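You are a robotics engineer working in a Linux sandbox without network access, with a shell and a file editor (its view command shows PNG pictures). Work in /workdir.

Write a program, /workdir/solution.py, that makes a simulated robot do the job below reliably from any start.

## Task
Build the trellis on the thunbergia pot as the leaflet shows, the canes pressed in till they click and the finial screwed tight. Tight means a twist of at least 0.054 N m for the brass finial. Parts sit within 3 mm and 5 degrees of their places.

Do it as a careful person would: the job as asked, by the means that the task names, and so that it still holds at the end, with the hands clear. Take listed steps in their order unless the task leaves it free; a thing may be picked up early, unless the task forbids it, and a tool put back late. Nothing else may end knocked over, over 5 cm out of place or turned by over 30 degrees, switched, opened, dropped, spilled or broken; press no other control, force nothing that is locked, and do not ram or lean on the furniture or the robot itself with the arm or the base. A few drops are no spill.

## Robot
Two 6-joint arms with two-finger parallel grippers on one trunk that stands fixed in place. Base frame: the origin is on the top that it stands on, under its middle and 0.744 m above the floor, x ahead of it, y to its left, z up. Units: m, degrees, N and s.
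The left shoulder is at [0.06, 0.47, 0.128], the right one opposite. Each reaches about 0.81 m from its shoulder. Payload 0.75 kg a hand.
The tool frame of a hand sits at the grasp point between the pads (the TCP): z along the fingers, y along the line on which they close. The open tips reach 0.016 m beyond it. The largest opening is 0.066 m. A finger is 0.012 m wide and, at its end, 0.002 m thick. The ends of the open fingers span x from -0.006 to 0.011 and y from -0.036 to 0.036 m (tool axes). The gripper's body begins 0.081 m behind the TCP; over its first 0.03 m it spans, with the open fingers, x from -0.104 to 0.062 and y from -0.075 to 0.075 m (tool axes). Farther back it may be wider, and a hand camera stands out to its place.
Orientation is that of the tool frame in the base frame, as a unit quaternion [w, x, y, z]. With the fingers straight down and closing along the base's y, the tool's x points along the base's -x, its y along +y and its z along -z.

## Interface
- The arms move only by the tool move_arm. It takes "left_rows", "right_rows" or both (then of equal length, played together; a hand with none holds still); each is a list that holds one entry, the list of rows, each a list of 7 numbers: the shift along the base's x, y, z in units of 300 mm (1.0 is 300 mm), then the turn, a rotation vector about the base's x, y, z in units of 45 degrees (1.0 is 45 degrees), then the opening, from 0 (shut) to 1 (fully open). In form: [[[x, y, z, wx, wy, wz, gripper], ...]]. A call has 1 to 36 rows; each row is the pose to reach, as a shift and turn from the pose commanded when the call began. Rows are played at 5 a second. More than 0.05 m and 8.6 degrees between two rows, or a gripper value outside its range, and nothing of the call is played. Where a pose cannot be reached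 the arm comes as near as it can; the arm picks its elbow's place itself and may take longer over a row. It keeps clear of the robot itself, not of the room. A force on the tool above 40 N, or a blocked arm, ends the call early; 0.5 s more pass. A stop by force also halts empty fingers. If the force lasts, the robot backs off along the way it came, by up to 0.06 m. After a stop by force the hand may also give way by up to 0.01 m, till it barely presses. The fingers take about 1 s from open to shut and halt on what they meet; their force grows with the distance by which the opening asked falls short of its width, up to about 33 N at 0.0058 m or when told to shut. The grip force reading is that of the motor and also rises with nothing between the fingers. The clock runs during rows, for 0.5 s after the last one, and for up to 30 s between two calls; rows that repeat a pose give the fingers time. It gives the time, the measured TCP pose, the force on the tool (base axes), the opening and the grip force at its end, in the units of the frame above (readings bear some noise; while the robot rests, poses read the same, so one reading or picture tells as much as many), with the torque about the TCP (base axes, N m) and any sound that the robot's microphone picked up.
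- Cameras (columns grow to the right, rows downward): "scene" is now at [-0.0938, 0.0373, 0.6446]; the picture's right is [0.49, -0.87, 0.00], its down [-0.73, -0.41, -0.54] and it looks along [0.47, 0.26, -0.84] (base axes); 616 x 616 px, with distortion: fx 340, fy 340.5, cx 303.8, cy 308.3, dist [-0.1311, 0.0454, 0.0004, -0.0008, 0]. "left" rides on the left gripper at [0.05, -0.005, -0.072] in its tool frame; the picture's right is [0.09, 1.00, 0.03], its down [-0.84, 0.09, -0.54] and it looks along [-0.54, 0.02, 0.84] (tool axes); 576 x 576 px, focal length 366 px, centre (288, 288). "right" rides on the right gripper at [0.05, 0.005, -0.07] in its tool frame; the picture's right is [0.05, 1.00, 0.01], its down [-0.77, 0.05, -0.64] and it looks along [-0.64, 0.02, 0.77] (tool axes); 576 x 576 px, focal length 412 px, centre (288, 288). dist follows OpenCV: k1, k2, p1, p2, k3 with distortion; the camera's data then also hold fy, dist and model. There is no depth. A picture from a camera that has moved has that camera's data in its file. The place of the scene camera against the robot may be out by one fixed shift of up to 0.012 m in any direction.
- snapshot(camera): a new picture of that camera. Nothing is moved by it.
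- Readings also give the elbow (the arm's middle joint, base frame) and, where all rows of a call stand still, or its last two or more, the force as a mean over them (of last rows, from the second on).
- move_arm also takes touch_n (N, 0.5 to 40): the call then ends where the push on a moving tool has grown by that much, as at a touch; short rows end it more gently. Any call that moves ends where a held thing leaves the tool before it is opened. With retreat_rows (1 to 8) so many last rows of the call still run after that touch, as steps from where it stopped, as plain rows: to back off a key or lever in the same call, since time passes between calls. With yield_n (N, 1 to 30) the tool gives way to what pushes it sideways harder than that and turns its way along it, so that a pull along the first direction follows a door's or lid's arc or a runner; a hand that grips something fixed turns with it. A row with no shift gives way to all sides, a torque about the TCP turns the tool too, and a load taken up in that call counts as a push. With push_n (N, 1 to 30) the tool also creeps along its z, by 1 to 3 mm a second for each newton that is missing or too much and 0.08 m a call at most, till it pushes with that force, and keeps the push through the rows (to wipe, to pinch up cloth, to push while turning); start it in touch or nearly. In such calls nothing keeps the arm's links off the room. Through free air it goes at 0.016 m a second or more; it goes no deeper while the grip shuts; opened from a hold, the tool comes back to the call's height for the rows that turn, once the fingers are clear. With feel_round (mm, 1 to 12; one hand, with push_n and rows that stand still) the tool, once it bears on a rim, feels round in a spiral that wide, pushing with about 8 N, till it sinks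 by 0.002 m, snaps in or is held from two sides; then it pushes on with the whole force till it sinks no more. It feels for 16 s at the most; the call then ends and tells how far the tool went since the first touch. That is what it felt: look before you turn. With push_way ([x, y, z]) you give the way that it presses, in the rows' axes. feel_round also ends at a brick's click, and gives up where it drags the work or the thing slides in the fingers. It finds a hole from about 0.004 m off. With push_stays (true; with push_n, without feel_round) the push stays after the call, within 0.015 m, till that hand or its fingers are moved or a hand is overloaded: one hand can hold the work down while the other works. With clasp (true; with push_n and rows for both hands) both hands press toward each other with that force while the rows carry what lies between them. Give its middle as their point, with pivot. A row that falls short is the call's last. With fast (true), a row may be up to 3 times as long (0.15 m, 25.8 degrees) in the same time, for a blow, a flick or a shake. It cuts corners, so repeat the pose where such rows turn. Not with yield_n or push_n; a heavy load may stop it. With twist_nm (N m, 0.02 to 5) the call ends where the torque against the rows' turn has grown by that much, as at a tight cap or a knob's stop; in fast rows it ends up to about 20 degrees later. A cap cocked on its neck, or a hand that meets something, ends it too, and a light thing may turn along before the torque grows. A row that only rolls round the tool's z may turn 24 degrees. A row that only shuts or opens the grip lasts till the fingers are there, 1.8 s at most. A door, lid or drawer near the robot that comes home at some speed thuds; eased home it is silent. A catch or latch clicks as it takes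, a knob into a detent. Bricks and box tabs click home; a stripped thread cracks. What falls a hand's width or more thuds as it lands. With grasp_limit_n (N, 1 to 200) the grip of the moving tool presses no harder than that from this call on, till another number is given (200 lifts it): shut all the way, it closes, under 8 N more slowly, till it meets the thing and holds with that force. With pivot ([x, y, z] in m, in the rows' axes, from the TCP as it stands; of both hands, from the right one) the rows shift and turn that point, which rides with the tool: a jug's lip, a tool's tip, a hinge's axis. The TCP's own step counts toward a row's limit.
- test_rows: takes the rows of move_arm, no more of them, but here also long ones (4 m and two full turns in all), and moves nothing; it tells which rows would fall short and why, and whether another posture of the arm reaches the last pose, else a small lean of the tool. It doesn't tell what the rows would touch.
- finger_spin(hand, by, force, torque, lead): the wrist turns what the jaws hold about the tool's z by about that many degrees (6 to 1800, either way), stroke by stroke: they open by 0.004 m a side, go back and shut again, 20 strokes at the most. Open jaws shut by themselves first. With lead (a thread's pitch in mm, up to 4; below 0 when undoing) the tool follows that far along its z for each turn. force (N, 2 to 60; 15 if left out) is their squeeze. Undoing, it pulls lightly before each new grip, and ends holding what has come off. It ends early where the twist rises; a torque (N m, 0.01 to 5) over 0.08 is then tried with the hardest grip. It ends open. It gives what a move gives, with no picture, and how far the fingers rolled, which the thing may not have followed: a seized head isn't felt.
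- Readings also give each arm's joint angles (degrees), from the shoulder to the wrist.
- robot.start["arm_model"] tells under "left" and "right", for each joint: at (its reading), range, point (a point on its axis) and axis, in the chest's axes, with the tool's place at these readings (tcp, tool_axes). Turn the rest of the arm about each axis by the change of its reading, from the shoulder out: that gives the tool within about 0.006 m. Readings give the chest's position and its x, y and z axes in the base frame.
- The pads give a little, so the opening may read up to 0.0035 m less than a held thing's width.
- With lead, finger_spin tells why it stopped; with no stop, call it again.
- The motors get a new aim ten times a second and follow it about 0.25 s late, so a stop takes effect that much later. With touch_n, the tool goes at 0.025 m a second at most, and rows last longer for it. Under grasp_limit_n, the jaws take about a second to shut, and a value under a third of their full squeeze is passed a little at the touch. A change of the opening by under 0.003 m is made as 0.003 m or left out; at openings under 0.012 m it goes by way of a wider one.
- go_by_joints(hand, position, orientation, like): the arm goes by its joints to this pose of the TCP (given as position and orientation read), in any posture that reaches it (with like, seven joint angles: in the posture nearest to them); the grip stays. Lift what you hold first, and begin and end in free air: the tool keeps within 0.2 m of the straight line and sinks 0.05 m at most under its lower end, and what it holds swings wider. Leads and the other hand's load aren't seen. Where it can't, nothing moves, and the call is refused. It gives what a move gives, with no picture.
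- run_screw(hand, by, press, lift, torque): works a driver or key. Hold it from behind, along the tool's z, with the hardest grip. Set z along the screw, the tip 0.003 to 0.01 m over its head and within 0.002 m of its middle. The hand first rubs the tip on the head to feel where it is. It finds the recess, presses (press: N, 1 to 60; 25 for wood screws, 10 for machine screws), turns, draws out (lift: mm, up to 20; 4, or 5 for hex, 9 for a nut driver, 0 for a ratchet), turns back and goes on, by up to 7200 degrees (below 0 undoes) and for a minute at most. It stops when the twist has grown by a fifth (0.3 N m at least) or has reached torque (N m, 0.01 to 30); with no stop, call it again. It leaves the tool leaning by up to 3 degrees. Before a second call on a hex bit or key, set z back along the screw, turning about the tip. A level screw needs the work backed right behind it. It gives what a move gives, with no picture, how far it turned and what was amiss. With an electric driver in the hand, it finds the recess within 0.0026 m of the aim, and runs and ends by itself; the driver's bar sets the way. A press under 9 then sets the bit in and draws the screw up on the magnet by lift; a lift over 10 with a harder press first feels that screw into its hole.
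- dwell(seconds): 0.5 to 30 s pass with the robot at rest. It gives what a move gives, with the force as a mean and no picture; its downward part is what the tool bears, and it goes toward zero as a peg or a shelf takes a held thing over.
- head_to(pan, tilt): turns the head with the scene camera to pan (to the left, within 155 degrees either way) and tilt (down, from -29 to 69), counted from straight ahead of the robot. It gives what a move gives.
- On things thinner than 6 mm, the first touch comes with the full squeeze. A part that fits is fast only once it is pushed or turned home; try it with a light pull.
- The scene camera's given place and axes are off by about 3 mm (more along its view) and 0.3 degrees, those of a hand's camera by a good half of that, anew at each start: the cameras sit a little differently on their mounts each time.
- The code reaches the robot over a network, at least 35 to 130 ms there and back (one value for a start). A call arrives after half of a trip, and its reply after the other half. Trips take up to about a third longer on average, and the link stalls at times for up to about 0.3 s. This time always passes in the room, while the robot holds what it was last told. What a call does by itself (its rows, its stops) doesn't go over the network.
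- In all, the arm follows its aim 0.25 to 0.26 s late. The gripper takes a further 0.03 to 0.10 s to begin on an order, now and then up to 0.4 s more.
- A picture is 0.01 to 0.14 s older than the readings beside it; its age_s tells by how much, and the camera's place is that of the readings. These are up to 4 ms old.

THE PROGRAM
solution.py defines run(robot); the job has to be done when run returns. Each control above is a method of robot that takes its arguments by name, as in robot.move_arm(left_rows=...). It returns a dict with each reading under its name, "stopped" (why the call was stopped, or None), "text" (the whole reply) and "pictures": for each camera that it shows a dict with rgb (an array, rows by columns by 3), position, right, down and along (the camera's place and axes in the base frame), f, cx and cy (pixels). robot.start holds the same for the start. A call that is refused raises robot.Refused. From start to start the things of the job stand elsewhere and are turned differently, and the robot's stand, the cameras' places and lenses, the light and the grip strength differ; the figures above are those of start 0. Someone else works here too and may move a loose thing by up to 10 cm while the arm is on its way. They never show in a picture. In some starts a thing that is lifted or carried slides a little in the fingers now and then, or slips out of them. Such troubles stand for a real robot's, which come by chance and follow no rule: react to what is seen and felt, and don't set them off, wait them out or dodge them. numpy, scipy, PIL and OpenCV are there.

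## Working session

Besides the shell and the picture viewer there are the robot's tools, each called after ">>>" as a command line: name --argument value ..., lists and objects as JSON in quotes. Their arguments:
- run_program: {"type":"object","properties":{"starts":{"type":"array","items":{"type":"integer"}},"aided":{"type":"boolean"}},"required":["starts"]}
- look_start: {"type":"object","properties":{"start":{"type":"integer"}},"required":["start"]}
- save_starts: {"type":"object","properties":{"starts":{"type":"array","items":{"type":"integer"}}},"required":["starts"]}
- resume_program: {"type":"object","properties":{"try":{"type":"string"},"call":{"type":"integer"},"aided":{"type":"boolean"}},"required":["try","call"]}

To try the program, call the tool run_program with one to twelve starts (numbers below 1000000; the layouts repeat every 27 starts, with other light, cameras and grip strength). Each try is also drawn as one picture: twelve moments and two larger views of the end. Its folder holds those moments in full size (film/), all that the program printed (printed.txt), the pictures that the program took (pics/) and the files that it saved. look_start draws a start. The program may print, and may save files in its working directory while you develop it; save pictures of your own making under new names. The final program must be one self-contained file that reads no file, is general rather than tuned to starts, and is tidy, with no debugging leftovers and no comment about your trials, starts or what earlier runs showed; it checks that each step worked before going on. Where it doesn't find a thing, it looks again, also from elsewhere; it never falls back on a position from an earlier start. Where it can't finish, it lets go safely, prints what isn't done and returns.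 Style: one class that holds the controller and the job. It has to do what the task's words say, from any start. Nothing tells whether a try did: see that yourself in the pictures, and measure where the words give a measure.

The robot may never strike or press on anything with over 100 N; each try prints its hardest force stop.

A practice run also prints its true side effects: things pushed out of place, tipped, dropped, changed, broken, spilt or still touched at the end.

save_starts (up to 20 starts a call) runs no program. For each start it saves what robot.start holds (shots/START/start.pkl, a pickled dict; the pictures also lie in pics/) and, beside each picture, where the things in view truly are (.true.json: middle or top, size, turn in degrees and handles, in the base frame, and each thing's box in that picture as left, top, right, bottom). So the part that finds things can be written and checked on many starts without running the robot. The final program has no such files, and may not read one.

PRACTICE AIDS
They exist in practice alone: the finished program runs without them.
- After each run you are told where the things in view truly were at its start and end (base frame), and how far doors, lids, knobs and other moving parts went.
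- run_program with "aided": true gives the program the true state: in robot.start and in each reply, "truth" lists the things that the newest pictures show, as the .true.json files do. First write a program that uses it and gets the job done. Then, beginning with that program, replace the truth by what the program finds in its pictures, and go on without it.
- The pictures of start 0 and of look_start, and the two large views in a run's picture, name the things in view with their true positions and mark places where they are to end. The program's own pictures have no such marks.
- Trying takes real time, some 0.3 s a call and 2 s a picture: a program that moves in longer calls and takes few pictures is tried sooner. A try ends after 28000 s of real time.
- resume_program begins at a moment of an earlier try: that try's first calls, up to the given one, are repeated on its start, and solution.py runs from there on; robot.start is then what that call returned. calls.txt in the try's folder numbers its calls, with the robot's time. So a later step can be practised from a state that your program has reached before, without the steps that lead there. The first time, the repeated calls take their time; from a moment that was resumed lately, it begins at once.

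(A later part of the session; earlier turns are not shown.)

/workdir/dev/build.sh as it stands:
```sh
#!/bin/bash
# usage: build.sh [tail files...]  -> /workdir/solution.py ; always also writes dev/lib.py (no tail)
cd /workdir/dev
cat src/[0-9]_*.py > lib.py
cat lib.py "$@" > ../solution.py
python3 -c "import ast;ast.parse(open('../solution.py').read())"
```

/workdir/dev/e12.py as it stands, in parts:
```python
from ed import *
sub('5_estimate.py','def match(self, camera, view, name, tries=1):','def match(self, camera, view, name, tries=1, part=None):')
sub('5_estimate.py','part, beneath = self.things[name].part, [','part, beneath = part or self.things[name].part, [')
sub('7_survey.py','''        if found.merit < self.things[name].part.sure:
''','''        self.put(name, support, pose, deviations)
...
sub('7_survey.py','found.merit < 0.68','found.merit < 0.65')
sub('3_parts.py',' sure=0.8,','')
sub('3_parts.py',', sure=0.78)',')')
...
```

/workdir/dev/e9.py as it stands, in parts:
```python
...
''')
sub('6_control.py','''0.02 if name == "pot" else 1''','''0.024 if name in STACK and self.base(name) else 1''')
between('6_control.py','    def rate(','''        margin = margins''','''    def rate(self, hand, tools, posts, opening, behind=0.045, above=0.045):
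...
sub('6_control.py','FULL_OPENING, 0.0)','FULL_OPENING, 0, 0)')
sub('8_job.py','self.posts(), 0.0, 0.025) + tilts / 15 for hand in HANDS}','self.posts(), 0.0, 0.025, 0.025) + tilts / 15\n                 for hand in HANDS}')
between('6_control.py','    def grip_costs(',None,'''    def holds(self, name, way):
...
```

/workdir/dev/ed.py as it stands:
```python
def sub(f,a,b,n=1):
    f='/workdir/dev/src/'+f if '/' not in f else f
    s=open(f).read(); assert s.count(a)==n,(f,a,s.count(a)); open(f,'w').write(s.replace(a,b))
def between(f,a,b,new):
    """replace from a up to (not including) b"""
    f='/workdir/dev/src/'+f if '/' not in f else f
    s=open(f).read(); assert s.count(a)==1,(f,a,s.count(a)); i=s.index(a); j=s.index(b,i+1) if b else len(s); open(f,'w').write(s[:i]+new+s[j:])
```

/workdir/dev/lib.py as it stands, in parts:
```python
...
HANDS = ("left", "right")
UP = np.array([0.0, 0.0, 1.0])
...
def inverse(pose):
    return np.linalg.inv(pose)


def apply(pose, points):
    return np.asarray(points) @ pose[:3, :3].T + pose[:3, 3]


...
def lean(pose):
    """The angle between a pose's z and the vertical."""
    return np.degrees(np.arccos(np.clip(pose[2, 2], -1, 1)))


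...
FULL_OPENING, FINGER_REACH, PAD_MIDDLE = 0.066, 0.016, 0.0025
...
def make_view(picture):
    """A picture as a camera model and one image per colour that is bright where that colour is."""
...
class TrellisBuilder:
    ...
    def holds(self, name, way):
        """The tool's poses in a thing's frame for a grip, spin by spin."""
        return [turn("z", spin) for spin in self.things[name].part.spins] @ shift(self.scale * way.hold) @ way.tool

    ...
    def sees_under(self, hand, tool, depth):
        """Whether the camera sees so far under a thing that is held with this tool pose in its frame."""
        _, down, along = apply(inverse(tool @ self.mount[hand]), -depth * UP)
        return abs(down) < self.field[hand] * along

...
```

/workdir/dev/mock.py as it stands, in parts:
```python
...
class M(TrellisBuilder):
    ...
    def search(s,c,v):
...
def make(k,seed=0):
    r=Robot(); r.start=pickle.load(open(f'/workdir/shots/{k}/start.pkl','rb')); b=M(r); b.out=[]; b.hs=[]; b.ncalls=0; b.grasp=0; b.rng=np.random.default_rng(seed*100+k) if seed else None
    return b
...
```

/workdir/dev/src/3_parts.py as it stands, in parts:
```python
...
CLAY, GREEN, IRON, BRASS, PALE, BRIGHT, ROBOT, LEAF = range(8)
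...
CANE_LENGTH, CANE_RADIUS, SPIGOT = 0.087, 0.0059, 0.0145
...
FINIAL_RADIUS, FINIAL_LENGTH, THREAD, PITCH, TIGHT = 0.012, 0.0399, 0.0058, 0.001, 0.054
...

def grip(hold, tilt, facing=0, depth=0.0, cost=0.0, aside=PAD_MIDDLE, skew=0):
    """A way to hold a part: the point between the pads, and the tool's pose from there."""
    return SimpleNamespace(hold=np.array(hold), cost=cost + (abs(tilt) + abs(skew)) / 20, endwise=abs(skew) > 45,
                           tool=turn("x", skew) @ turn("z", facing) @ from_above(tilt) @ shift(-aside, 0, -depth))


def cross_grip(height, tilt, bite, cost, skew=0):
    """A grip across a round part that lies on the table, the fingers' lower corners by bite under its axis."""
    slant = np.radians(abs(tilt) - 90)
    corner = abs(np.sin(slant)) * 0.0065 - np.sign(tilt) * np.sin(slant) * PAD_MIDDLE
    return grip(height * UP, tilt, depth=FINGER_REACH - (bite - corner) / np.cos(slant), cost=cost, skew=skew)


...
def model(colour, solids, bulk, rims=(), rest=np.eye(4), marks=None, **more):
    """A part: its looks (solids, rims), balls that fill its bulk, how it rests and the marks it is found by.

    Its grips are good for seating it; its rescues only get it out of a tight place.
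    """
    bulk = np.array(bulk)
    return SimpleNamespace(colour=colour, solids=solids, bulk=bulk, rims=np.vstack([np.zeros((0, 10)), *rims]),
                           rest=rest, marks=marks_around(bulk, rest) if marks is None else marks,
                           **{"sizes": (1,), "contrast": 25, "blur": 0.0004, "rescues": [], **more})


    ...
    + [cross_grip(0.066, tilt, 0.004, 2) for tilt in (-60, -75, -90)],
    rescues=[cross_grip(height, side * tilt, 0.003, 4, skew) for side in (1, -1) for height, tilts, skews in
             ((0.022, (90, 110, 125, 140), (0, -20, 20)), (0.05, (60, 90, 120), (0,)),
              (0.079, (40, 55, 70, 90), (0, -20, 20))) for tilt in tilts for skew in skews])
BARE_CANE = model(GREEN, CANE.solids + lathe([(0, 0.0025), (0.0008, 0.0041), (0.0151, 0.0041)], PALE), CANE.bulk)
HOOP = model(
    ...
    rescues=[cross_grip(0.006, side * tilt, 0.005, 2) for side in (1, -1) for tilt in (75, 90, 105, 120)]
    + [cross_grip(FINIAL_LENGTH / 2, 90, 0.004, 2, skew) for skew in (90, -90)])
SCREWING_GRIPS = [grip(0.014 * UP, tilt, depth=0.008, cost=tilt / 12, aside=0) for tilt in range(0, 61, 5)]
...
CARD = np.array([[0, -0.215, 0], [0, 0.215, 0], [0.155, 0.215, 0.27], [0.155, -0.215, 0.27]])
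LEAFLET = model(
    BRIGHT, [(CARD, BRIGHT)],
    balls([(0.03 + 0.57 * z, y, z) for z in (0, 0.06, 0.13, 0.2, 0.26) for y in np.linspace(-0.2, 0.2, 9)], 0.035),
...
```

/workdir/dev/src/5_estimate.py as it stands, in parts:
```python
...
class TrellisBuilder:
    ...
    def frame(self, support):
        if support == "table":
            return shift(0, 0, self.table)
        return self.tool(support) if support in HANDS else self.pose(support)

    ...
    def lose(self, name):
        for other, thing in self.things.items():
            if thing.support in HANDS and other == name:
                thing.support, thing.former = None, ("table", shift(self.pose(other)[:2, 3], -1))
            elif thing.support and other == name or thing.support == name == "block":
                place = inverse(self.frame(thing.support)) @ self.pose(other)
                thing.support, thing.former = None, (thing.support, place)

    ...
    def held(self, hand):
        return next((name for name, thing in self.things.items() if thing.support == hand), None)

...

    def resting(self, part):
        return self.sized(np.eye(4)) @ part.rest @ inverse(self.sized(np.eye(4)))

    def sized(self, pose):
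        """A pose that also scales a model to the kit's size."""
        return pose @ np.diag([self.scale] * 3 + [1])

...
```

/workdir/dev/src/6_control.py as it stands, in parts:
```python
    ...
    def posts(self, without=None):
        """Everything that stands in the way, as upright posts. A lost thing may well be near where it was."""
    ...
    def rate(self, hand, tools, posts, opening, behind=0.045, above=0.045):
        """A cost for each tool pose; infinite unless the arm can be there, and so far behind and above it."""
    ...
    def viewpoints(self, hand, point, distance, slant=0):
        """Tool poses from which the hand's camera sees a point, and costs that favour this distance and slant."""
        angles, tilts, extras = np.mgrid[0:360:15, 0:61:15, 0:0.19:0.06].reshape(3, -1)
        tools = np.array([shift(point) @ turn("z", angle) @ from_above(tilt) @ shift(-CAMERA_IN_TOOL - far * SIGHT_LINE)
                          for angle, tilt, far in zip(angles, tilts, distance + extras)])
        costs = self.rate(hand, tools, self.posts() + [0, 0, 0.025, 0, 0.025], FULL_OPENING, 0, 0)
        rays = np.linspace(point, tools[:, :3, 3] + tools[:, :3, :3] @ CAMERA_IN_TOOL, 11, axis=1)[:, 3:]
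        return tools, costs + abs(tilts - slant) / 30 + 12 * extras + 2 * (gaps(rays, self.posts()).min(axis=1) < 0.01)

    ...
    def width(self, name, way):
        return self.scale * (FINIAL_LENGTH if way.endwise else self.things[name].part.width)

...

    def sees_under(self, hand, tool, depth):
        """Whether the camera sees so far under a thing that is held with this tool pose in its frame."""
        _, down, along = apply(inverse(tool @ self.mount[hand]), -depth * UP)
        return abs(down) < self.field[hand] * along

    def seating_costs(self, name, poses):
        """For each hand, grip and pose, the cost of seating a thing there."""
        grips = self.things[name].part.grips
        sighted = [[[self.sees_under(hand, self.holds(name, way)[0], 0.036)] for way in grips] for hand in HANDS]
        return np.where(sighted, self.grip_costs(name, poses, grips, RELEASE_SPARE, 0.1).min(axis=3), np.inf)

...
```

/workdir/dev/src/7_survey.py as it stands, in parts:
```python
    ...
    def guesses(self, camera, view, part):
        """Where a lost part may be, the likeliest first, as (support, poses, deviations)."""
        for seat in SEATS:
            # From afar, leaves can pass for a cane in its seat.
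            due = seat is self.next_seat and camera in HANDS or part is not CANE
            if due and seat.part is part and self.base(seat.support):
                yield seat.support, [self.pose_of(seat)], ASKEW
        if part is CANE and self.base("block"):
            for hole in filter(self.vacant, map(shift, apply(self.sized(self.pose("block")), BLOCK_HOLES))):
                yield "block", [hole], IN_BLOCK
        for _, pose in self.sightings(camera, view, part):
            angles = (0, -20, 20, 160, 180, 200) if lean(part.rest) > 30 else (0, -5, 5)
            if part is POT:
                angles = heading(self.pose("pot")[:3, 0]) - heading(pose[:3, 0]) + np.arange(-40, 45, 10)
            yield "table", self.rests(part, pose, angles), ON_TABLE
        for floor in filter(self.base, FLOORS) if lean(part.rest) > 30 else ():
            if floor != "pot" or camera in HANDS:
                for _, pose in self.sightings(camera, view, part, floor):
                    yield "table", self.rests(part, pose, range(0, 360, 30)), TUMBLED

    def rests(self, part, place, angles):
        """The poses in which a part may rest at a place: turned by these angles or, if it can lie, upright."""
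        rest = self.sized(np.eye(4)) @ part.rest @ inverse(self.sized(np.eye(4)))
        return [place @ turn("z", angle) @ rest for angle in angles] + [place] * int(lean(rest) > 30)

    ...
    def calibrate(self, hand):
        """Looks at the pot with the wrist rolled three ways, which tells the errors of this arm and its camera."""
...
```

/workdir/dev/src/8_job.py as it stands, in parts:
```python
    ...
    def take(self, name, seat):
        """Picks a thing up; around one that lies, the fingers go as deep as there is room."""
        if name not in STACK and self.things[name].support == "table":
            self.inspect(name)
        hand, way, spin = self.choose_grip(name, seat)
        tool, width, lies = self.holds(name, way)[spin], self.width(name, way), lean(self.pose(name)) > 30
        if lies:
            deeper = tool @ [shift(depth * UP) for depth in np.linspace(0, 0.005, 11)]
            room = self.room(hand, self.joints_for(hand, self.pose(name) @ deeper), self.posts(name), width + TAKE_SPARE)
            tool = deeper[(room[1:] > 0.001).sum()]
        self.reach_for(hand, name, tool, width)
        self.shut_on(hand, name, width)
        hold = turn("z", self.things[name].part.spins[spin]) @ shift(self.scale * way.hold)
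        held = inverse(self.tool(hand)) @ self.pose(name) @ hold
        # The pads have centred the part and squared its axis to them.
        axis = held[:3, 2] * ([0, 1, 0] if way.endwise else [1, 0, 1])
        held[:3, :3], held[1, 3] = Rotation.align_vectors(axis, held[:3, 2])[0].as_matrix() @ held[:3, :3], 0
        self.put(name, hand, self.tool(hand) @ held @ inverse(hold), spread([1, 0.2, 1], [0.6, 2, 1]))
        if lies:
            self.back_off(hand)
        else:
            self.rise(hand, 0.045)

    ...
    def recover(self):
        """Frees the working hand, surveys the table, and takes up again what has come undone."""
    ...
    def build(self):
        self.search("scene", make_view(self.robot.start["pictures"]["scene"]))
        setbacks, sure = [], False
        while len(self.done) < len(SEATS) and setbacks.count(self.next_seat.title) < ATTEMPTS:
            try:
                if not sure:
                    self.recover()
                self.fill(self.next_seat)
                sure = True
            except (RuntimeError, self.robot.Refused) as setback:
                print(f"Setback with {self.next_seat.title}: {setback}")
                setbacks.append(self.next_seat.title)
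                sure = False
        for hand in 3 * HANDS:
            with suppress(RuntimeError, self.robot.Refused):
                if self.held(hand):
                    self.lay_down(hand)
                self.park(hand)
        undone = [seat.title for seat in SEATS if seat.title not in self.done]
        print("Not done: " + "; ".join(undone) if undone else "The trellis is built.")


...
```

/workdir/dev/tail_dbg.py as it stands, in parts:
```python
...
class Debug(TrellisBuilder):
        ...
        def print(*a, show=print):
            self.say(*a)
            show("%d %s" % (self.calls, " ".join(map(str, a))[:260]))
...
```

```bash
cd /workdir/dev; cat tail_dbg.py; echo ------; cat exp16.py; echo ------; cat mock.py; echo -----
```

```text
# ================= development hooks (never in the final file)
import pickle as _pk, time as _tm, traceback as _tb
np.set_printoptions(linewidth=200, suppress=True, precision=2)
MM = np.array([1e3] * 3 + [57.3] * 3)
NAMES = {"pot": "thunbergia pot", "hoop": "trellis hoop", "crown": "trellis crown", "finial": "brass finial", "cane": "trellis cane"}


class Debug(TrellisBuilder):
    def __init__(self, robot):
        self.log, self.n, self.lines, self.truth = [], 0, [], robot.start.get("truth")
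        self.calls, self.moves = 0, []
        global print
        def print(*a, show=print):
            self.say(*a)
            show("%d %s" % (self.calls, " ".join(map(str, a))[:260]))
        if "RESUME" in globals():
            import base64, zlib
            blob, self.read = _pk.loads(zlib.decompress(base64.b64decode(RESUME)))
            self.restore(blob)
            self.robot, self.n = robot, 0
        else:
            super().__init__(robot)

    def say(self, *a):
        self.lines.append("%4d %6.1f " % (self.calls, self.read["time"]) + " ".join(str(x) for x in a))

    def call(self, control, **arguments):
        if self.read["time"] > globals().get("CAP", 2200):
            raise TimeoutError("cap")
        key = next((k for k in arguments if k.endswith("_rows")), None)
        if key and getattr(self, "drop_in", None) is not None:
            rows = arguments[key][0]
            if self.drop_in < len(rows):
                k, self.drop_in = self.drop_in, None
                wide = (self.read[key[:-4] + "opening"] + 0.012) / FULL_OPENING
                rows = rows[:k] + [r[:6] + [wide] for r in rows[k:k + 3]]
                self.read = self.robot.move_arm(**{key: [rows + rows[-1:] * 2]})
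                self.calls += 1
                self.say("INJECTED DROP", self.held(key[:-5]), np.round(np.array(self.read[key[:-4] + "position"]) * 1e3))
                arguments = {key: [[[0] * 7] * 4]}
            else:
                self.drop_in -= len(rows)
        try:
            return super().call(control, **arguments)
        finally:
            r = self.read
            self.calls += 1
            extra = [l for l in r["text"].split("\n") if not l.startswith(("left_", "right_", "time", "chest", "head", "stopped")) and "joints allow" not in l and not l.startswith("stops so")]
            opts = {k: v for k, v in arguments.items() if not k.endswith(("rows", "way", "limit_n"))}
            if r["stopped"] or extra or opts:
                h = "left" if "left_rows" in arguments or arguments.get("hand") == "left" else "right"
                self.say("  call", control, opts, "STOPPED " + r["stopped"] if r["stopped"] else "", "|", " / ".join(extra)[:300], "F", r[h + "_ft_force"], *(["T", r[h + "_torque"]] if "twist_nm" in opts else []))

    def look(self, camera):
        r = self.robot.snapshot(camera=camera)
        self.calls += 1
        self.truth = r.get("truth", self.truth)
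        v = make_view(r["pictures"][camera])
        self.n += 1
        v.number, v.canvas = self.n, r["pictures"][camera]["rgb"].copy()
        cv2.imwrite("v%03d.jpg" % v.number, v.canvas[..., ::-1], [1, 85])
        self.log.append((self.n, camera, {k: x for k, x in r["pictures"][camera].items() if k != "rgb"},
                         {k: x for k, x in self.read.items() if k not in ("pictures", "text")}, r.get("truth"), self.dump(), r.get("taken")))
        return v

    def dump(self):
        return _pk.dumps({k: v for k, v in self.__dict__.items() if k not in ("robot", "log", "lines", "read", "things", "last", "truth", "moves", "tried", "next_seat", "fetch", "screw")} |
                         {"seat": self.next_seat.title, "things": {n: dict(vars(t), part=[k for k, m in globals().items() if m is t.part][0]) for n, t in self.things.items()}})

    def restore(self, blob):
        d = _pk.loads(blob)
        things = d.pop("things")
        if "done" not in d:
            d["done"] = {x.title: "" for x in SEATS[:([x.title for x in SEATS] + [None]).index(d.get("seat")) % 11]}
            d["done"].update({x.title: n for x, n in zip(CANE_SEATS, d["clicked"])}); d["clicked"] = False
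        self.__dict__.update(d)
        self.things = {n: SimpleNamespace(**{"former": ("table", shift(-UP)), **t, "part": globals()[t["part"]]}) for n, t in things.items()}

    def match(self, camera, view, name, *a):
        self.last = super().match(camera, view, name, *a)
        if getattr(self, "tried", None) is not None:
            self.tried.append(self.last)
        return self.last

    def draw(self, view, f):
        if f.count and hasattr(view, "canvas"):
            for px, gd in zip(f.pixels, f.good):
                cv2.circle(view.canvas, tuple(np.int32(px * 16)), 12, (0, 255, 255) if gd else (255, 0, 0), -1, shift=4)
            cv2.imwrite("v%03d.jpg" % view.number, view.canvas[..., ::-1], [1, 85])

    def measure(self, camera, view, name, *a, **k):
        before = self.seen_from(camera, view, name)
        self.tried = []
        ok = super().measure(camera, view, name, *a, **k)
        fs, self.tried = self.tried, None
        f = fs[np.argmax([x.merit - 0.04 * i for i, x in enumerate(fs)])]
        d = to_vector(inverse(before) @ self.seen_from(camera, view, name)) * MM
        self.say("  v%03d" % getattr(view, "number", 0), camera, name, "ok" if ok else "FAIL", "share %s n %d surprise %.0f" % ("/".join("%.2f" % x.merit for x in fs), f.count, f.surprise), "moved", d.round(1), self.versus(name))
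        self.draw(view, f)
        return ok

    def versus(self, name):
        ts = [t for t in self.truth or [] if t["name"] == NAMES.get(name.split()[0])]
        if not ts:
            return ""
        h = {"pot": 0.093, "hoop": HOOP_HEIGHT / 2, "crown": STUD_TOP / 2, "finial": FINIAL_LENGTH / 2, "cane": CANE_LENGTH / 2}[name.split()[0]]
        c = apply(self.pose(name), h * self.scale * UP)
        t = min(ts, key=lambda t: np.linalg.norm(t["centre"] - c))
        return "| est-truth %s lean %.1f/%s" % (((c - t["centre"]) * 1e3).round(1), lean(self.pose(name)), t["tilt"])

    def settle(self, hand, goal, point=(0, 0, 0), *a, **k):
        self.misses = (goal, point, [])
        try:
            super().settle(hand, goal, point, *a, **k)
        finally:
            trail, self.misses = self.misses[2], None
            self.say("  settle", *trail)

    def follow(self, hand, waypoints, *a, **k):
        rec = [hand, self.joints(hand), self.way[hand], self.slack[hand], np.array(waypoints)]
        super().follow(hand, waypoints, *a, **k)
        self.moves.append(rec + [self.joints(hand), self.way[hand], bool(getattr(self, "misses", None))])

    def line(self, hand, goal, *a, **k):
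        ok = super().line(hand, goal, *a, **k)
        if getattr(self, "misses", None):
            self.misses[2].append(((apply(self.tool(hand), self.misses[1]) - apply(goal, self.misses[1])) * 1e3).round(1))
        return ok

    def find(self, camera, view, name, support, poses, deviations):
        self.tried = []
        ok = super().find(camera, view, name, support, poses, deviations)
        f, self.tried = max(self.tried, key=lambda f: f.merit), None
        if support != "block" or not ok:
            self.say("  v%03d" % getattr(view, "number", 0), camera, "find", name, support, "ok" if ok else "no", "merit %.2f n %d" % (f.merit, f.count), (poses[0][:3, 3] * 1e3).round(), self.versus(name) if ok else "")
        self.draw(view, f)
        return ok

    def stroke(self, hand, arc, most):
        c = inverse(arc[0])[:3, 3]; p = apply(self.tool(hand), c)
        t = super().stroke(hand, arc, most)
        self.say("  STROKE most %.0f" % (most * 100), "of", len(arc) - 1, ":", *np.round(np.array(t) * 100).astype(int), "strayed", ((apply(self.tool(hand), c) - p) * 1e3).round(1))
        return t

    def recover(self):
        self.say("RECOVER")
        super().recover()

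    def fill(self, seat):
        self.say("STEP", seat.title)
        return super().fill(seat)

    def travel(self, hand, goal):
        self.say("  travel", hand, (goal[:3, 3] * 1e3).round(), "tilt %.0f" % (180 - lean(goal)), "q", np.degrees(self.joints_for(hand, goal)[0]).round())
        super().travel(hand, goal)

    def set_opening(self, hand, opening, *a, **k):
        super().set_opening(hand, opening, *a, **k)
        self.say("  opening %.1f -> %.1f" % (opening * 1e3, self.read[hand + "_opening"] * 1e3), self.read[hand + "_gripper_force"])

    def offset(self, name, seat):
        o = super().offset(name, seat)
        if o[0] < 0.03:
            self.say("  offset", name, "%.1f %.1f %.1f" % (o[0] * 1e3, o[1] * 1e3, o[2]))
        return o

    def finish(self):
        self.say("scale %.4f table %.1f" % (self.scale, self.table * 1e3))
        for h in HANDS:
            self.say(h, "joints", np.degrees(self.value(h + " joints")), "camera", self.value(h + " camera") * MM, "slack", np.degrees(self.slack[h]))
        open("trace.txt", "w").write("\n".join(self.lines) + "\n")
        _pk.dump(self.moves, open("moves.pkl", "wb"))
        _pk.dump(self.log, open("log.pkl", "wb"))


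def run(robot):
    b = Debug(robot)
    try:
        experiment(b) if "experiment" in globals() else b.build()
    except Exception:
        b.say(_tb.format_exc())
        print(_tb.format_exc()[-90:])
    b.finish()
------


def experiment(b):
    rng = np.random.default_rng(int(1e6 * b.read["left_position"][0]))
    plan = {SEATS[k].title: int(rng.integers(2, 18)) for k in [*rng.choice([0, 1, 2, 3, 5, 6, 7, 8], 2, replace=False), 10]}
    fetch = b.fetch

    def dropping(name, seat):
        hand = fetch(name, seat)
        b.drop_in = plan.pop(seat.title, None)
        return hand

    def stop(seat):
        raise TimeoutError("finial is on its stud")

    b.fetch, b.screw = dropping, stop
    b.build()
------
"""kinematic mock: plans the whole job on a layout with perfect knowledge"""
import sys,pickle,json,time
from lib import *
np.set_printoptions(suppress=True,precision=2,linewidth=200)
class Robot:
    class Refused(Exception): pass
class M(TrellisBuilder):
    def call(s,control,**a):
        s.read=dict(s.read,text='',stopped=None); s.ncalls+=1
        return s.read
    def set_tool(s,hand,q):
        t=forward(hand,q)[0][0]; s.read=dict(s.read); s.read[hand+'_position']=t[:3,3]; s.read[hand+'_orientation']=np.roll(Rotation.from_matrix(t[:3,:3]).as_quat(),1)
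    def follow(s,hand,w,*a,**k):
        s.read['stopped']=None
        if 'twist_nm' in k: s.read['stopped']='torque'; s.put('finial','crown',s.pose_of(FINIAL_SEAT),np.zeros(6)); return
        if len(w): s.set_tool(hand,w[-1])
        if s.opening[hand]>0: s.read[hand+'_opening']=s.opening[hand]
    def route(s,hand,goal):
        w=super().route(hand,goal); path=np.vstack([between(hand,a,b,.015) for a,b in zip([s.joints(hand),*w],w)])
        r=s.room(hand,path,s.posts(),max(s.opening[hand],s.read[hand+'_opening']),s.load(hand))
        if r.min()<0.003 and r.argmin()>0: s.out.append('[ROUTE %.0f at %d/%d]'%(r.min()*1e3,r.argmin(),len(r)))
        z=forward(hand,path)[0][:,2,3]; s.hs.append((z.max()-max(z[0],z[-1]),bool(s.held(hand)),z.max()))
        return w
    def set_opening(s,hand,o,*a,**k): s.opening[hand]=o; s.read[hand+'_opening']=max(o,s.grasp); s.grasp=0
    def shut_on(s,h,name,*a): s.grasp=a[0]; super().shut_on(h,name,*a)
    def reach_for(s,h,name,tool,w):
        super().reach_for(h,name,tool,w); a=inverse(tool)[:3,2]
        s.out.append('%s%s:%s%.0f(%.1f)'%(name[:2],'%.0f'%np.degrees(np.arctan2(a[0],-a[2])) if name=='finial' else '',h[0].upper(),180-lean(s.tool(h)),s.rate(h,s.tool(h)[None],s.posts(name),s.opening[h])[0]))
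    def push(s,hand,force,*a,**k):
        n=s.held(hand)
        s.out.append(('>%.0f(%.1f)'%(180-lean(s.tool(hand)),s.rate(hand,s.tool(hand)[None],s.posts(),s.read[hand+'_opening']+.008)[0])) if n else 'p%s%.0f'%(hand[0].upper(),180-lean(s.tool(hand))))
        s.clicked|=not n
    def look(s,c): return None
    def stroke(s,h,arc,most):
        if most>1: s.out.append('arc%d'%(12*len(arc)-12))
        s.put('finial','crown',s.pose_of(FINIAL_SEAT),np.zeros(6)); return [0. if most>1 else 1.]
    def measure(s,c,v,n): return True if v is None else super().measure(c,v,n)
    def observe(s,*a): pass
    def search(s,c,v):
        if v is None: return
        super().search(c,v)
        if not s.base('leaflet'): s.put('leaflet','table',shift(.54,.37,s.table),np.zeros(6))
        if s.rng:
            for n in ('pot','block','crown','hoop','finial'):
                for _ in range(20 if s.rng.random()<.4 else 0):
                    a=s.rng.random()*6.28; d=shift(np.array([np.cos(a),np.sin(a),0])*s.rng.uniform(.03,.1)); p=d@s.pose(n)
                    b=s.things[n].part.bulk; sup=s.things[n].support; s.things[n].support=None; po=s.posts()[1:]; s.things[n].support=sup
                    if (gaps(apply(s.sized(p),b[:,:3])*[1,1,0],po)-b[:,3]).min()>.01 and p[0,3]>-.1:
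                        s.put(n,'table',p,ON_TABLE); s.extent=np.maximum(s.extent,FENCE_SIDES@s.middle(n)); s.out.append('moved-'+n); break
    def find(s,c,v,*a): return True if v is None else super().find(c,v,*a)
def make(k,seed=0):
    r=Robot(); r.start=pickle.load(open(f'/workdir/shots/{k}/start.pkl','rb')); b=M(r); b.out=[]; b.hs=[]; b.ncalls=0; b.grasp=0; b.rng=np.random.default_rng(seed*100+k) if seed else None
    return b
if __name__=='__main__':
  for k in eval(sys.argv[1]):
    b=make(k,int(sys.argv[2]) if sys.argv[2:] else 0); t0=time.process_time()
    import io,contextlib; o=io.StringIO()
    with contextlib.redirect_stdout(o): b.build()
    b.out+=sorted({l[-50:] for l in o.getvalue().split('\n') if l.startswith('Setb')})
    import re; print(k,re.sub(r'(?:ca|ho|cr):(.)\d+\([01]\..\)>\d+\([01]\..\) (p.\d+ )?',r'\1',' '.join(b.out).replace(' >','>')),'%.0fs'%(time.process_time()-t0),'over %.0f/%.0f'%(1e3*np.mean([h[0] for h in b.hs if h[1]]),1e3*max(h[0] for h in b.hs)),flush=True)
-----
```

```bash
cd /workdir/dev; cat tr.py; ls /workdir/runs 2>/dev/null | tail -3; ls /workdir; d=$(ls -d /workdir/*/034*58* 2>/dev/null | head -1); echo $d; python3 tr.py 34_58 0-2000 | grep -n "right pot\|right hoop\|travel right" | head -20 | cut -c1-190; python3 tr.py 34_68 495-512 | cut -c1-250
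```

```text
"""tr.py RUN_START a-b [a-b..] : trace lines by call number, compact;  tr.py RUN_START : setbacks"""
import sys,re,glob
run,st=sys.argv[1].split('_'); L=open(f'/workdir/runs/{int(run):03d}_start{st}/trace.txt').read().split('\n')
def short(l):
    l=re.sub(r'^\s*(\d+)\s+[\d.]+\s+',r'\1 ',l); l=re.sub(r'\s+',' ',l).replace('[ ','[').replace(' ]',']').replace('share ','').replace('surprise','s').replace('est-truth','e').replace('moved ','').replace('-0. ','0 ').replace('. ',' ').replace('.]',']')
    return l.replace(' ok','').replace('left','L').replace('right','R').replace('call move_arm ','')[:330]
for r in sys.argv[2:]:
    a,b=map(int,r.split('-'))
    for l in L:
        m=re.match(r'\s*(\d+)\s',l)
        if m and a<=int(m[1])<=b and ' offset ' not in l and not ('scene' in l and ' ok ' in l and 'find' not in l): print(short(l))
    print('--')
034_start68
034_start74
034_start76
dev
pics
runs
shots
solution.py
start0
/workdir/runs/034_start58
496 settle [-1.9 0.3 1.6] [0.3 0.5 -1.8]
498 v110 L finial 0.93 n 127 s 8 [-1.3 -0.6 -1.5 -0.5 -0.3 0.1] | e [-5.6 0.6 -2] lean 90.1/90
509 settle [2.3 -0.8 0.3] [-2.8 -0.1 0.3] [-2.1 -0.2 0.1] [-2.1 -0.2 0.1] [-1.9 -0.2 0.1] [-1.9 -0.1 0.1] [-1.8 -0.1 0.1] [-1.9 -0.1 0] [4.7 -0.3 0.2] [6.4 -0.2 0.3] [5 -0.5 -0]
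509 Setback with the finial on the crown: the L hand doesn't get to its aim
509 RECOVER
510 opening 44.4 -> 43.2 0.0
512 settle [-5.7 3.6 -10.8] [-1.1 -1.9 4.7]
--
```

```bash
cd /workdir/dev; cat t65.py; cat replay.py; cat t58.py
```

```text
from replay import *
ims=[]
for R,k in (('34_58',74),('34_66',85)):
    b,v,c=at(R,k); im=v.raw.copy(); print(b.base('leaflet'))
    for corners,_ in b.screens(c,v): cv2.polylines(im,[cv2.convexHull(np.int32(project(v,corners)))],True,(255,0,255))
    ims.append(im[20:400,118:498])
mont(ims,2)
for R,k,name in (('34_55',79,'cane 1'),('34_56',79,'cane 7')):
    b,v,c=at(R,k); b.failed_aims=[]
    for bare in (0,1):
        if bare:
            for n,t in b.things.items():
                if t.support=='hoop': b.put(n,'table',shift(2,2,0),np.zeros(6))
            b.put('hoop','table',shift(2,2,0),np.zeros(6))
        P=[(h,s*t,y) for h,ts in ((.008,(110,125,140,150)),(.022,(90,110,125,140,150)),(.079,(30,40,55,70,90))) for t in ts for s in(1,-1) for y in (0,-20,20,-35,35)]
        cs=b.taking_costs(name,[cross_grip(h,t,.003,0,y) for h,t,y in P]).min(axis=2)
        print(R,bare,[(HANDS[i][0],*P[j]) for i,j in np.argwhere(np.isfinite(cs))])
"""offline helpers: rebuild the Debug controller at a logged snapshot"""
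import pickle,glob,cv2,numpy as np,types,sys
src=open('/workdir/dev/lib.py').read()+open('/workdir/dev/tail_dbg.py').read()
exec(compile(src,'sol','exec'),globals())
def rundir(n): r=str(n).split('_'); return glob.glob('/workdir/runs/%03d_*%s'%(int(r[0]),'start'+r[1] if r[1:] else ''))[0]
_L={}
def logof(n):
    if n not in _L: _L[n]=pickle.load(open(rundir(n)+'/log.pkl','rb'))
    return _L[n]
def at(n,k):
    """controller state just before picture k was used, its view, camera name"""
    e=logof(n)[k-1]; s=Debug.__new__(Debug); s.restore(e[5]); s.read=e[3]; s.lines=[]; s.log=[]; s.truth=e[4]
    f=sorted(x for x in glob.glob(rundir(n)+'/pics/*.png')+glob.glob(rundir(n)+'/pics/*.jpg') if not x.split('/')[-1].startswith('000_'))[k-1]
    pic=dict(e[2],rgb=cv2.imread(f)[...,::-1].copy()); v=make_view(pic); v.raw=pic['rgb']; v.pic=pic
    return s,v,e[1]
def overlay(v,f,zoom=1,box=None):
    im=v.raw; x0,y0,x1,y1=box or (0,0,im.shape[1],im.shape[0])
    im=cv2.resize(im[y0:y1,x0:x1],None,fx=zoom,fy=zoom,interpolation=cv2.INTER_CUBIC)
    for ff in f if isinstance(f,list) else [f]:
      if ff.count:
        for px,gd in zip(ff.pixels,ff.good): cv2.circle(im,tuple(np.int32(((px-[x0,y0]+.5)*zoom-.5)*16)),20,(0,255,255) if gd else (255,0,0),-1,shift=4)
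    return im
def mont(ims,cols,out='/workdir/dev/m0.png',S=None):
    ims=[cv2.resize(i,(S,S),interpolation=cv2.INTER_AREA) if S else i for i in ims]
    while len(ims)%cols: ims.append(np.zeros_like(ims[0]))
    cv2.imwrite(out,np.vstack([np.hstack(ims[i:i+cols]) for i in range(0,len(ims),cols)])[...,::-1])
"""finial planning only, for many headings"""
from mock import *
def ready(k):
    b=make(k); b.search("scene", make_view(b.robot.start["pictures"]["scene"])); b.calibrated={'left'}; b.working='left'
    for seat,n in zip(SEATS,CANES[:4]+['hoop']+CANES[4:]+['crown']):
        b.put(n,seat.support,b.pose_of(seat),np.zeros(6)); b.done[seat.title]=n
    b.robot=None
    return b
import os
if not os.path.exists('ready.pkl'):
    out={}
    for k in range(27):
        b=ready(k); d=dict(vars(b)); d['things']={n:dict(vars(t),part=None) for n,t in b.things.items()}; out[k]=d
    pickle.dump(out,open('ready.pkl','wb'))
R=pickle.load(open('ready.pkl','rb'))
def load(k):
    import copy
    b=make(k); d=copy.deepcopy(R[k]); d.pop('robot'); b.__dict__.update(d); b.things={n:SimpleNamespace(**dict(t,part=KIT.get(n,CANE))) for n,t in d['things'].items()}; return b
if __name__=='__main__':
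  below=np.array([inverse(w.tool)[0,2]<-0.5 for w in FINIAL.grips])
  for k in range(27):
    b=load(k)
    if not b.base('finial'): print(k,'nofinial'); continue
    m=shift(b.middle('finial')); p=b.pose('finial'); on=b.placing_costs('finial',b.pose_of(FINIAL_SEAT))[:,0]; s=''
    for a in range(0,360,15):
        b.put('finial','table',m@turn('z',a)@inverse(m)@p,ON_TABLE); t=b.taking_costs('finial',FINIAL.grips).min(axis=2); c=t+on
        s+='X' if np.isinf(t).all() else 'S' if np.isinf(c).all() else 'B' if np.isinf(c[:,~below]).all() else 'b' if c[:,below].min()<c[:,~below].min() else '.'
    print('%2d'%k,s,(m[:2,3]*1e3).round())
```

```bash
cd /workdir/dev; python3 tr.py 34_68 486-530 | cut -c1-250; python3 tr.py 34_58 0-2000 | grep " R pot\| R hoop\|travel R" | head -14 | cut -c1-170; cat mo.py
```

```text
487 v106 L pot 0.92 n 119 s 0 [-0.3 0.3 -0.1 0 0.1 0.1] | e [-2.4 -1 -2.5] lean 0.3/0
487 v106 L hoop 0.91 n 194 s 9 [-0.6 0.6 0.8 -0.2 -0.4 -0.1] | e [-0.9 -1.8 -4.2] lean 0.6/1
487 v106 L crown 0.81/0.93 n 521 s 1 [1.4 0 0.1 0 -1.8 0.2] | e [-0.1 -1.6 -3.7] lean 0.1/0
488 opening 30.9 -> 30.9 0.0
489 settle [0.3 -1.6 -4]
490 v107 L pot 0.74/0.72/0.72 n 49 s 0 [-0.3 0.1 0.2 0 0 -0.1] | e [-2.6 -0.9 -2.5] lean 0.3/0
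490 v107 L hoop 0.88/0.89 n 155 s 4 [-0.5 0.3 -0.5 0 -0.1 0.1] | e [-1.2 -1.7 -3.4] lean 0.6/0
490 v107 L crown 0.94 n 538 s 1 [-0.6 0.6 -0.7 0.1 -0.2 0] | e [-1 -0.9 -3.5] lean 0.4/0
490 STEP the finial on the crown
490 travel L [130 -19 116] tilt 0 q [81 28 70 2 82 -37]
492 v108 L find finial table merit 0.79 n 50 [98 -40 2] | e [-4.5 -0.4 -2.2] lean 90.0/90
492 travel L [119 -42 58] tilt 10 q [81 43 56 6 90 25]
494 v109 L finial 0.73/0.83/0.80 n 72 s 2 [1.9 0.3 0.1 0.3 0.3 0] | e [-4.2 -0.6 -2.2] lean 90.0/90
496 settle [-1.9 0.3 1.6] [0.3 0.5 -1.8]
498 v110 L finial 0.93 n 127 s 8 [-1.3 -0.6 -1.5 -0.5 -0.3 0.1] | e [-5.6 0.6 -2] lean 90.1/90
509 settle [2.3 -0.8 0.3] [-2.8 -0.1 0.3] [-2.1 -0.2 0.1] [-2.1 -0.2 0.1] [-1.9 -0.2 0.1] [-1.9 -0.1 0.1] [-1.8 -0.1 0.1] [-1.9 -0.1 0] [4.7 -0.3 0.2] [6.4 -0.2 0.3] [5 -0.5 -0]
509 Setback with the finial on the crown: the L hand doesn't get to its aim
509 RECOVER
510 opening 44.4 -> 43.2 0.0
512 settle [-5.7 3.6 -10.8] [-1.1 -1.9 4.7]
516 STEP the finial on the crown
516 travel R [124 -63 116] tilt 0 q [81 12 95 1 70 -24]
518 v112 R find finial table merit 0.77 n 57 [98 -40 2] | e [-5.6 1.1 -2.2] lean 90.0/90
518 travel R [128 -56 52] tilt 30 q [70 11 117 41 38 98]
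521 v113 R finial 0.84/0.85/0.94 n 95 s 1 [4 0.8 1.2 1 -2.1 0.6] | e [-5.9 1.5 -2.2] lean 90.0/90
522 settle [-1.1 -0.3 1]
524 v114 R finial 0.95 n 124 s 7 [0.3 -0.2 2 -1.3 1.3 -1] | e [-3.2 -0.2 -2.2] lean 90.0/90
528 settle [0.1 -1 -0] [-0.7 -1.3 0.3] [-0.2 1.3 -1] [-0.7 0.3 0.6]
529 opening 0.0 -> 21.6 33.1
530 settle [0.3 -0.2 -2.5]
--
267 travel R [271 22 172] tilt 45 q [53 23 80 46 65 -83]
272 v067 R pot 0.68/0.71/0.75 n 185 s 15 [10.6 10.8 38.8 6.4 -0.9 -0.6] | e [-2.4 -6.1 -4] lean 0.1/0
272 travel R [142 -19 255] tilt 30 q [79 -4 94 0 55 8]
274 v068 R pot 0.68/0.70/0.70 n 212 s 6 [-20.3 13.6 -13.9 2.1 3 0.8] | e [-2.7 -7.8 -3.9] lean 0.1/0
274 travel R [223 40 205] tilt 30 q [64 18 73 26 66 -44]
276 v069 R pot 0.85/0.86 n 169 s 2 [1.6 -0.5 3 0.4 -0.4 -0] | e [-2.4 -7.5 -3.9] lean 0.1/0
276 travel R [369 -42 45] tilt 50 q [36 46 67 55 84 -106]
292 travel R [674 -192 112] tilt 45 q [17 43 56 34 43 -42]
302 travel R [671 -193 112] tilt 45 q [17 42 58 34 42 -42]
312 travel R [620 -99 112] tilt 45 q [36 42 58 -20 41 36]
330 travel R [588 -60 61] tilt 45 q [27 50 52 48 51 -67]
347 travel R [521 13 61] tilt 45 q [52 47 57 -34 45 60]
356 travel R [128 -40 135] tilt 0 q [79 16 85 6 79 -40]
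359 travel R [194 -98 92] tilt 45 q [47 10 115 59 64 -116]
"""mo.py RUN_START a b : follow() records a..b (negative from end); or list of screwing ones"""
import sys,pickle
from lib import *
np.set_printoptions(suppress=True,precision=1,linewidth=200)
run,st=sys.argv[1].split('_'); M=pickle.load(open(f'/workdir/runs/{int(run):03d}_start{st}/moves.pkl','rb'))
first=next((i for i,m in enumerate(M) if len(m[4])>3 and (m[4][0]==m[4][2]).all()),0) if sys.argv[2]=='s' else int(sys.argv[2])
for i in range(first,min(len(M),first+int(sys.argv[3]))):
    h,q0,w0,sl,W,q1,w1,se=M[i]
    p=lambda q: forward(h,q)[0][0,:3,3]*1e3
    print(i,'S' if se else 'F',len(W),'from',p(q0),'to',p(W[-1])-p(q0),'miss',p(q1)-p(W[-1]),'dq',np.degrees(q1-W[-1]).round(2).tolist()[1:5],''.join('-0+'[int(x)+1] for x in w1),'sl %.2f %.2f'%tuple(np.degrees(sl[1:3])))
```

```bash
cd /workdir/dev; ./build.sh tail_dbg.py; export OMP_NUM_THREADS=1; python3 t65.py | cut -c1-600; cat > t67.py <<'E'
from mock import *
b=make(0); b.search("scene", make_view(b.robot.start["pictures"]["scene"]))
for n in ('cane 0','finial','crown','hoop'):
    print(n,[(round(np.degrees(np.arctan2(inverse(w.tool)[0,2],-inverse(w.tool)[2,2]))),round(1e3*np.hypot(*(b.holds(n,w)[0]@b.mount['left'])[:2,3])),''.join(h[0] for h in HANDS if b.sees_under(h,b.holds(n,w)[0],.036))) for w in b.things[n].part.grips])
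E
python3 t67.py
```

```text
table
table
34_55 0 [('l', 0.008, -125, 20), ('l', 0.008, -125, 35), ('l', 0.008, 140, -20), ('l', 0.008, 140, -35), ('l', 0.008, -140, 35), ('l', 0.022, -125, 35), ('l', 0.022, -140, 20), ('l', 0.022, -140, 35), ('l', 0.022, -150, 35), ('l', 0.079, 40, 35), ('r', 0.079, 30, 35), ('r', 0.079, 40, 35)]
34_55 1 [('l', 0.008, 125, -35), ('l', 0.008, -125, 20), ('l', 0.008, -125, 35), ('l', 0.008, 140, -20), ('l', 0.008, 140, -35), ('l', 0.008, -140, 35), ('l', 0.022, -125, 35), ('l', 0.022, 140, -35), ('l', 0.022, -140, 20), ('l', 0.022, -140, 35), ('l', 0.022, -150, 35), ('l', 0.079, 30, 35), ('l', 0.079, 40, 35), ('r', 0.079, 30, 35), ('r', 0.079, 40, 35)]
34_56 0 [('l', 0.008, -125, -35)]
34_56 1 [('l', 0.008, -125, -35), ('l', 0.008, 140, 35)]
cane 0 [(0, 49, 'lr'), (-10, 60, 'lr'), (-20, 71, 'l'), (-30, 79, 'l'), (-40, 84, ''), (60, 50, 'lr'), (75, 69, 'lr'), (90, 83, 'lr')]
finial [(-50, 96, 'lr'), (-60, 97, 'l'), (-70, 94, 'l'), (-80, 89, 'l'), (-90, 80, 'l'), (-100, 71, 'l'), (-110, 60, 'l'), (-120, 46, 'lr'), (-130, 31, 'lr'), (122, 97, 'lr'), (112, 95, 'lr'), (102, 90, 'lr'), (92, 82, 'lr'), (82, 73, 'lr'), (72, 62, 'lr'), (62, 49, 'lr'), (52, 34, 'lr'), (42, 19, 'lr'), (0, 49, 'lr'), (-15, 68, 'lr'), (-30, 83, 'lr')]
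crown [(0, 49, 'lr'), (-10, 61, 'lr'), (-20, 72, 'lr'), (-30, 81, 'l')]
hoop [(0, 86, 'lr'), (0, 79, 'lr'), (-15, 97, 'lr'), (-15, 90, 'lr'), (-30, 105, 'lr'), (-30, 99, 'lr')]
```

```bash
cd /workdir/dev; cp -r src src_ctx9; cat > e1.py <<'E'
from ed import *
# end-on seating
between('6_control.py','    def sees_under(','    def seating_costs(','''    def sees_under(self, hand, tool, depth):
        """Whether the camera sees, from the side, so far under a thing held with this tool pose in its frame."""
        camera = tool @ self.mount[hand]
        _, down, along = apply(inverse(camera), -depth * UP)
        return abs(down) < self.field[hand] * along and np.hypot(*camera[:2, 3]) > 0.8 * depth

''')
# grips with own width
sub('3_parts.py','''def grip(hold, tilt, facing=0, depth=0.0, cost=0.0, aside=PAD_MIDDLE, skew=0):
    """A way to hold a part: the point between the pads, and the tool's pose from there."""
    return SimpleNamespace(hold=np.array(hold), cost=cost + (abs(tilt) + abs(skew)) / 20, endwise=abs(skew) > 45,
''','''def grip(hold, tilt, facing=0, depth=0.0, cost=0.0, aside=PAD_MIDDLE, skew=0, width=None):
    """A way to hold a part: the point between the pads, and the tool's pose from there."""
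    return SimpleNamespace(hold=np.array(hold), cost=cost + (abs(tilt) + abs(skew)) / 20, width=width,
''')
sub('3_parts.py','def cross_grip(height, tilt, bite, cost, skew=0):','def cross_grip(height, tilt, bite, cost, **more):')
sub('3_parts.py','cost=cost, skew=skew)','cost=cost, **more)')
between('3_parts.py','    rescues=[cross_grip(height, side * tilt, 0.003','BARE_CANE','''    rescues=[cross_grip(height, side * tilt, 0.003, 4, skew=skew, width=0.0075 * (height < SPIGOT))
             for height, tilts, skews in ((0.008, (125, 140), (-35, 35)), (0.05, (60, 90, 120), (0,)),
                                          (0.022, (90, 110, 125, 140), (0, -20, 20, -35, 35)),
                                          (0.079, (40, 55, 70, 90), (0, -20, 20, -35, 35)))
             for side in (1, -1) for tilt in tilts for skew in skews])
''')
sub('3_parts.py','cross_grip(FINIAL_LENGTH / 2, 90, 0.004, 2, skew) for','cross_grip(FINIAL_LENGTH / 2, 90, 0.004, 2, skew=skew, width=FINIAL_LENGTH) for')
sub('6_control.py','(FINIAL_LENGTH if way.endwise else self.things[name].part.width)','(way.width or self.things[name].part.width)')
sub('8_job.py','([0, 1, 0] if way.endwise else [1, 0, 1])','([0, 1, 0] if abs(held[1, 2]) > 0.9 else [1, 0, 1])')
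# leaflet mask, first picture
sub('3_parts.py','BRIGHT, [(CARD, BRIGHT)],','BRIGHT, [(1.06 * CARD, BRIGHT)],')
sub('8_job.py','''        self.search("scene", make_view(self.robot.start["pictures"]["scene"]))
''','''        # The arms hide much in the first picture, so what it shows only serves to get them out of the way.
        self.search("scene", make_view(self.robot.start["pictures"]["scene"]))
        for name in self.things:
            self.lose(name)
''')
sub('8_job.py','''                    self.recover()
''','''                    self.recover()
                for hand in reversed(HANDS) if len(setbacks) < 3 else ():
                    self.calibrate(hand)
''')
sub('6_control.py','''        costs = self.rate(hand, tools, self.posts() + [0, 0, 0.025, 0, 0.025], FULL_OPENING, 0, 0)
''','''        berth = 0.025 if hand in self.calibrated else 0.04
        costs = self.rate(hand, tools, self.posts() + [0, 0, berth, 0, berth], FULL_OPENING, 0, 0)
''')
# rolls
sub('3_parts.py','''rest=rest, marks=marks_around''','''rest=rest, rolls=bool(lean(rest) > 30), marks=marks_around''')
sub('7_survey.py','if lean(part.rest) > 30 else','if part.rolls else',2)
sub('7_survey.py','[place] * int(lean(rest) > 30)','[place] * part.rolls')
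between('5_estimate.py','    def resting(','    def sized(','')
E
python3 e1.py; grep -n "endwise\|resting" src/*
```

```text
(no output)
```

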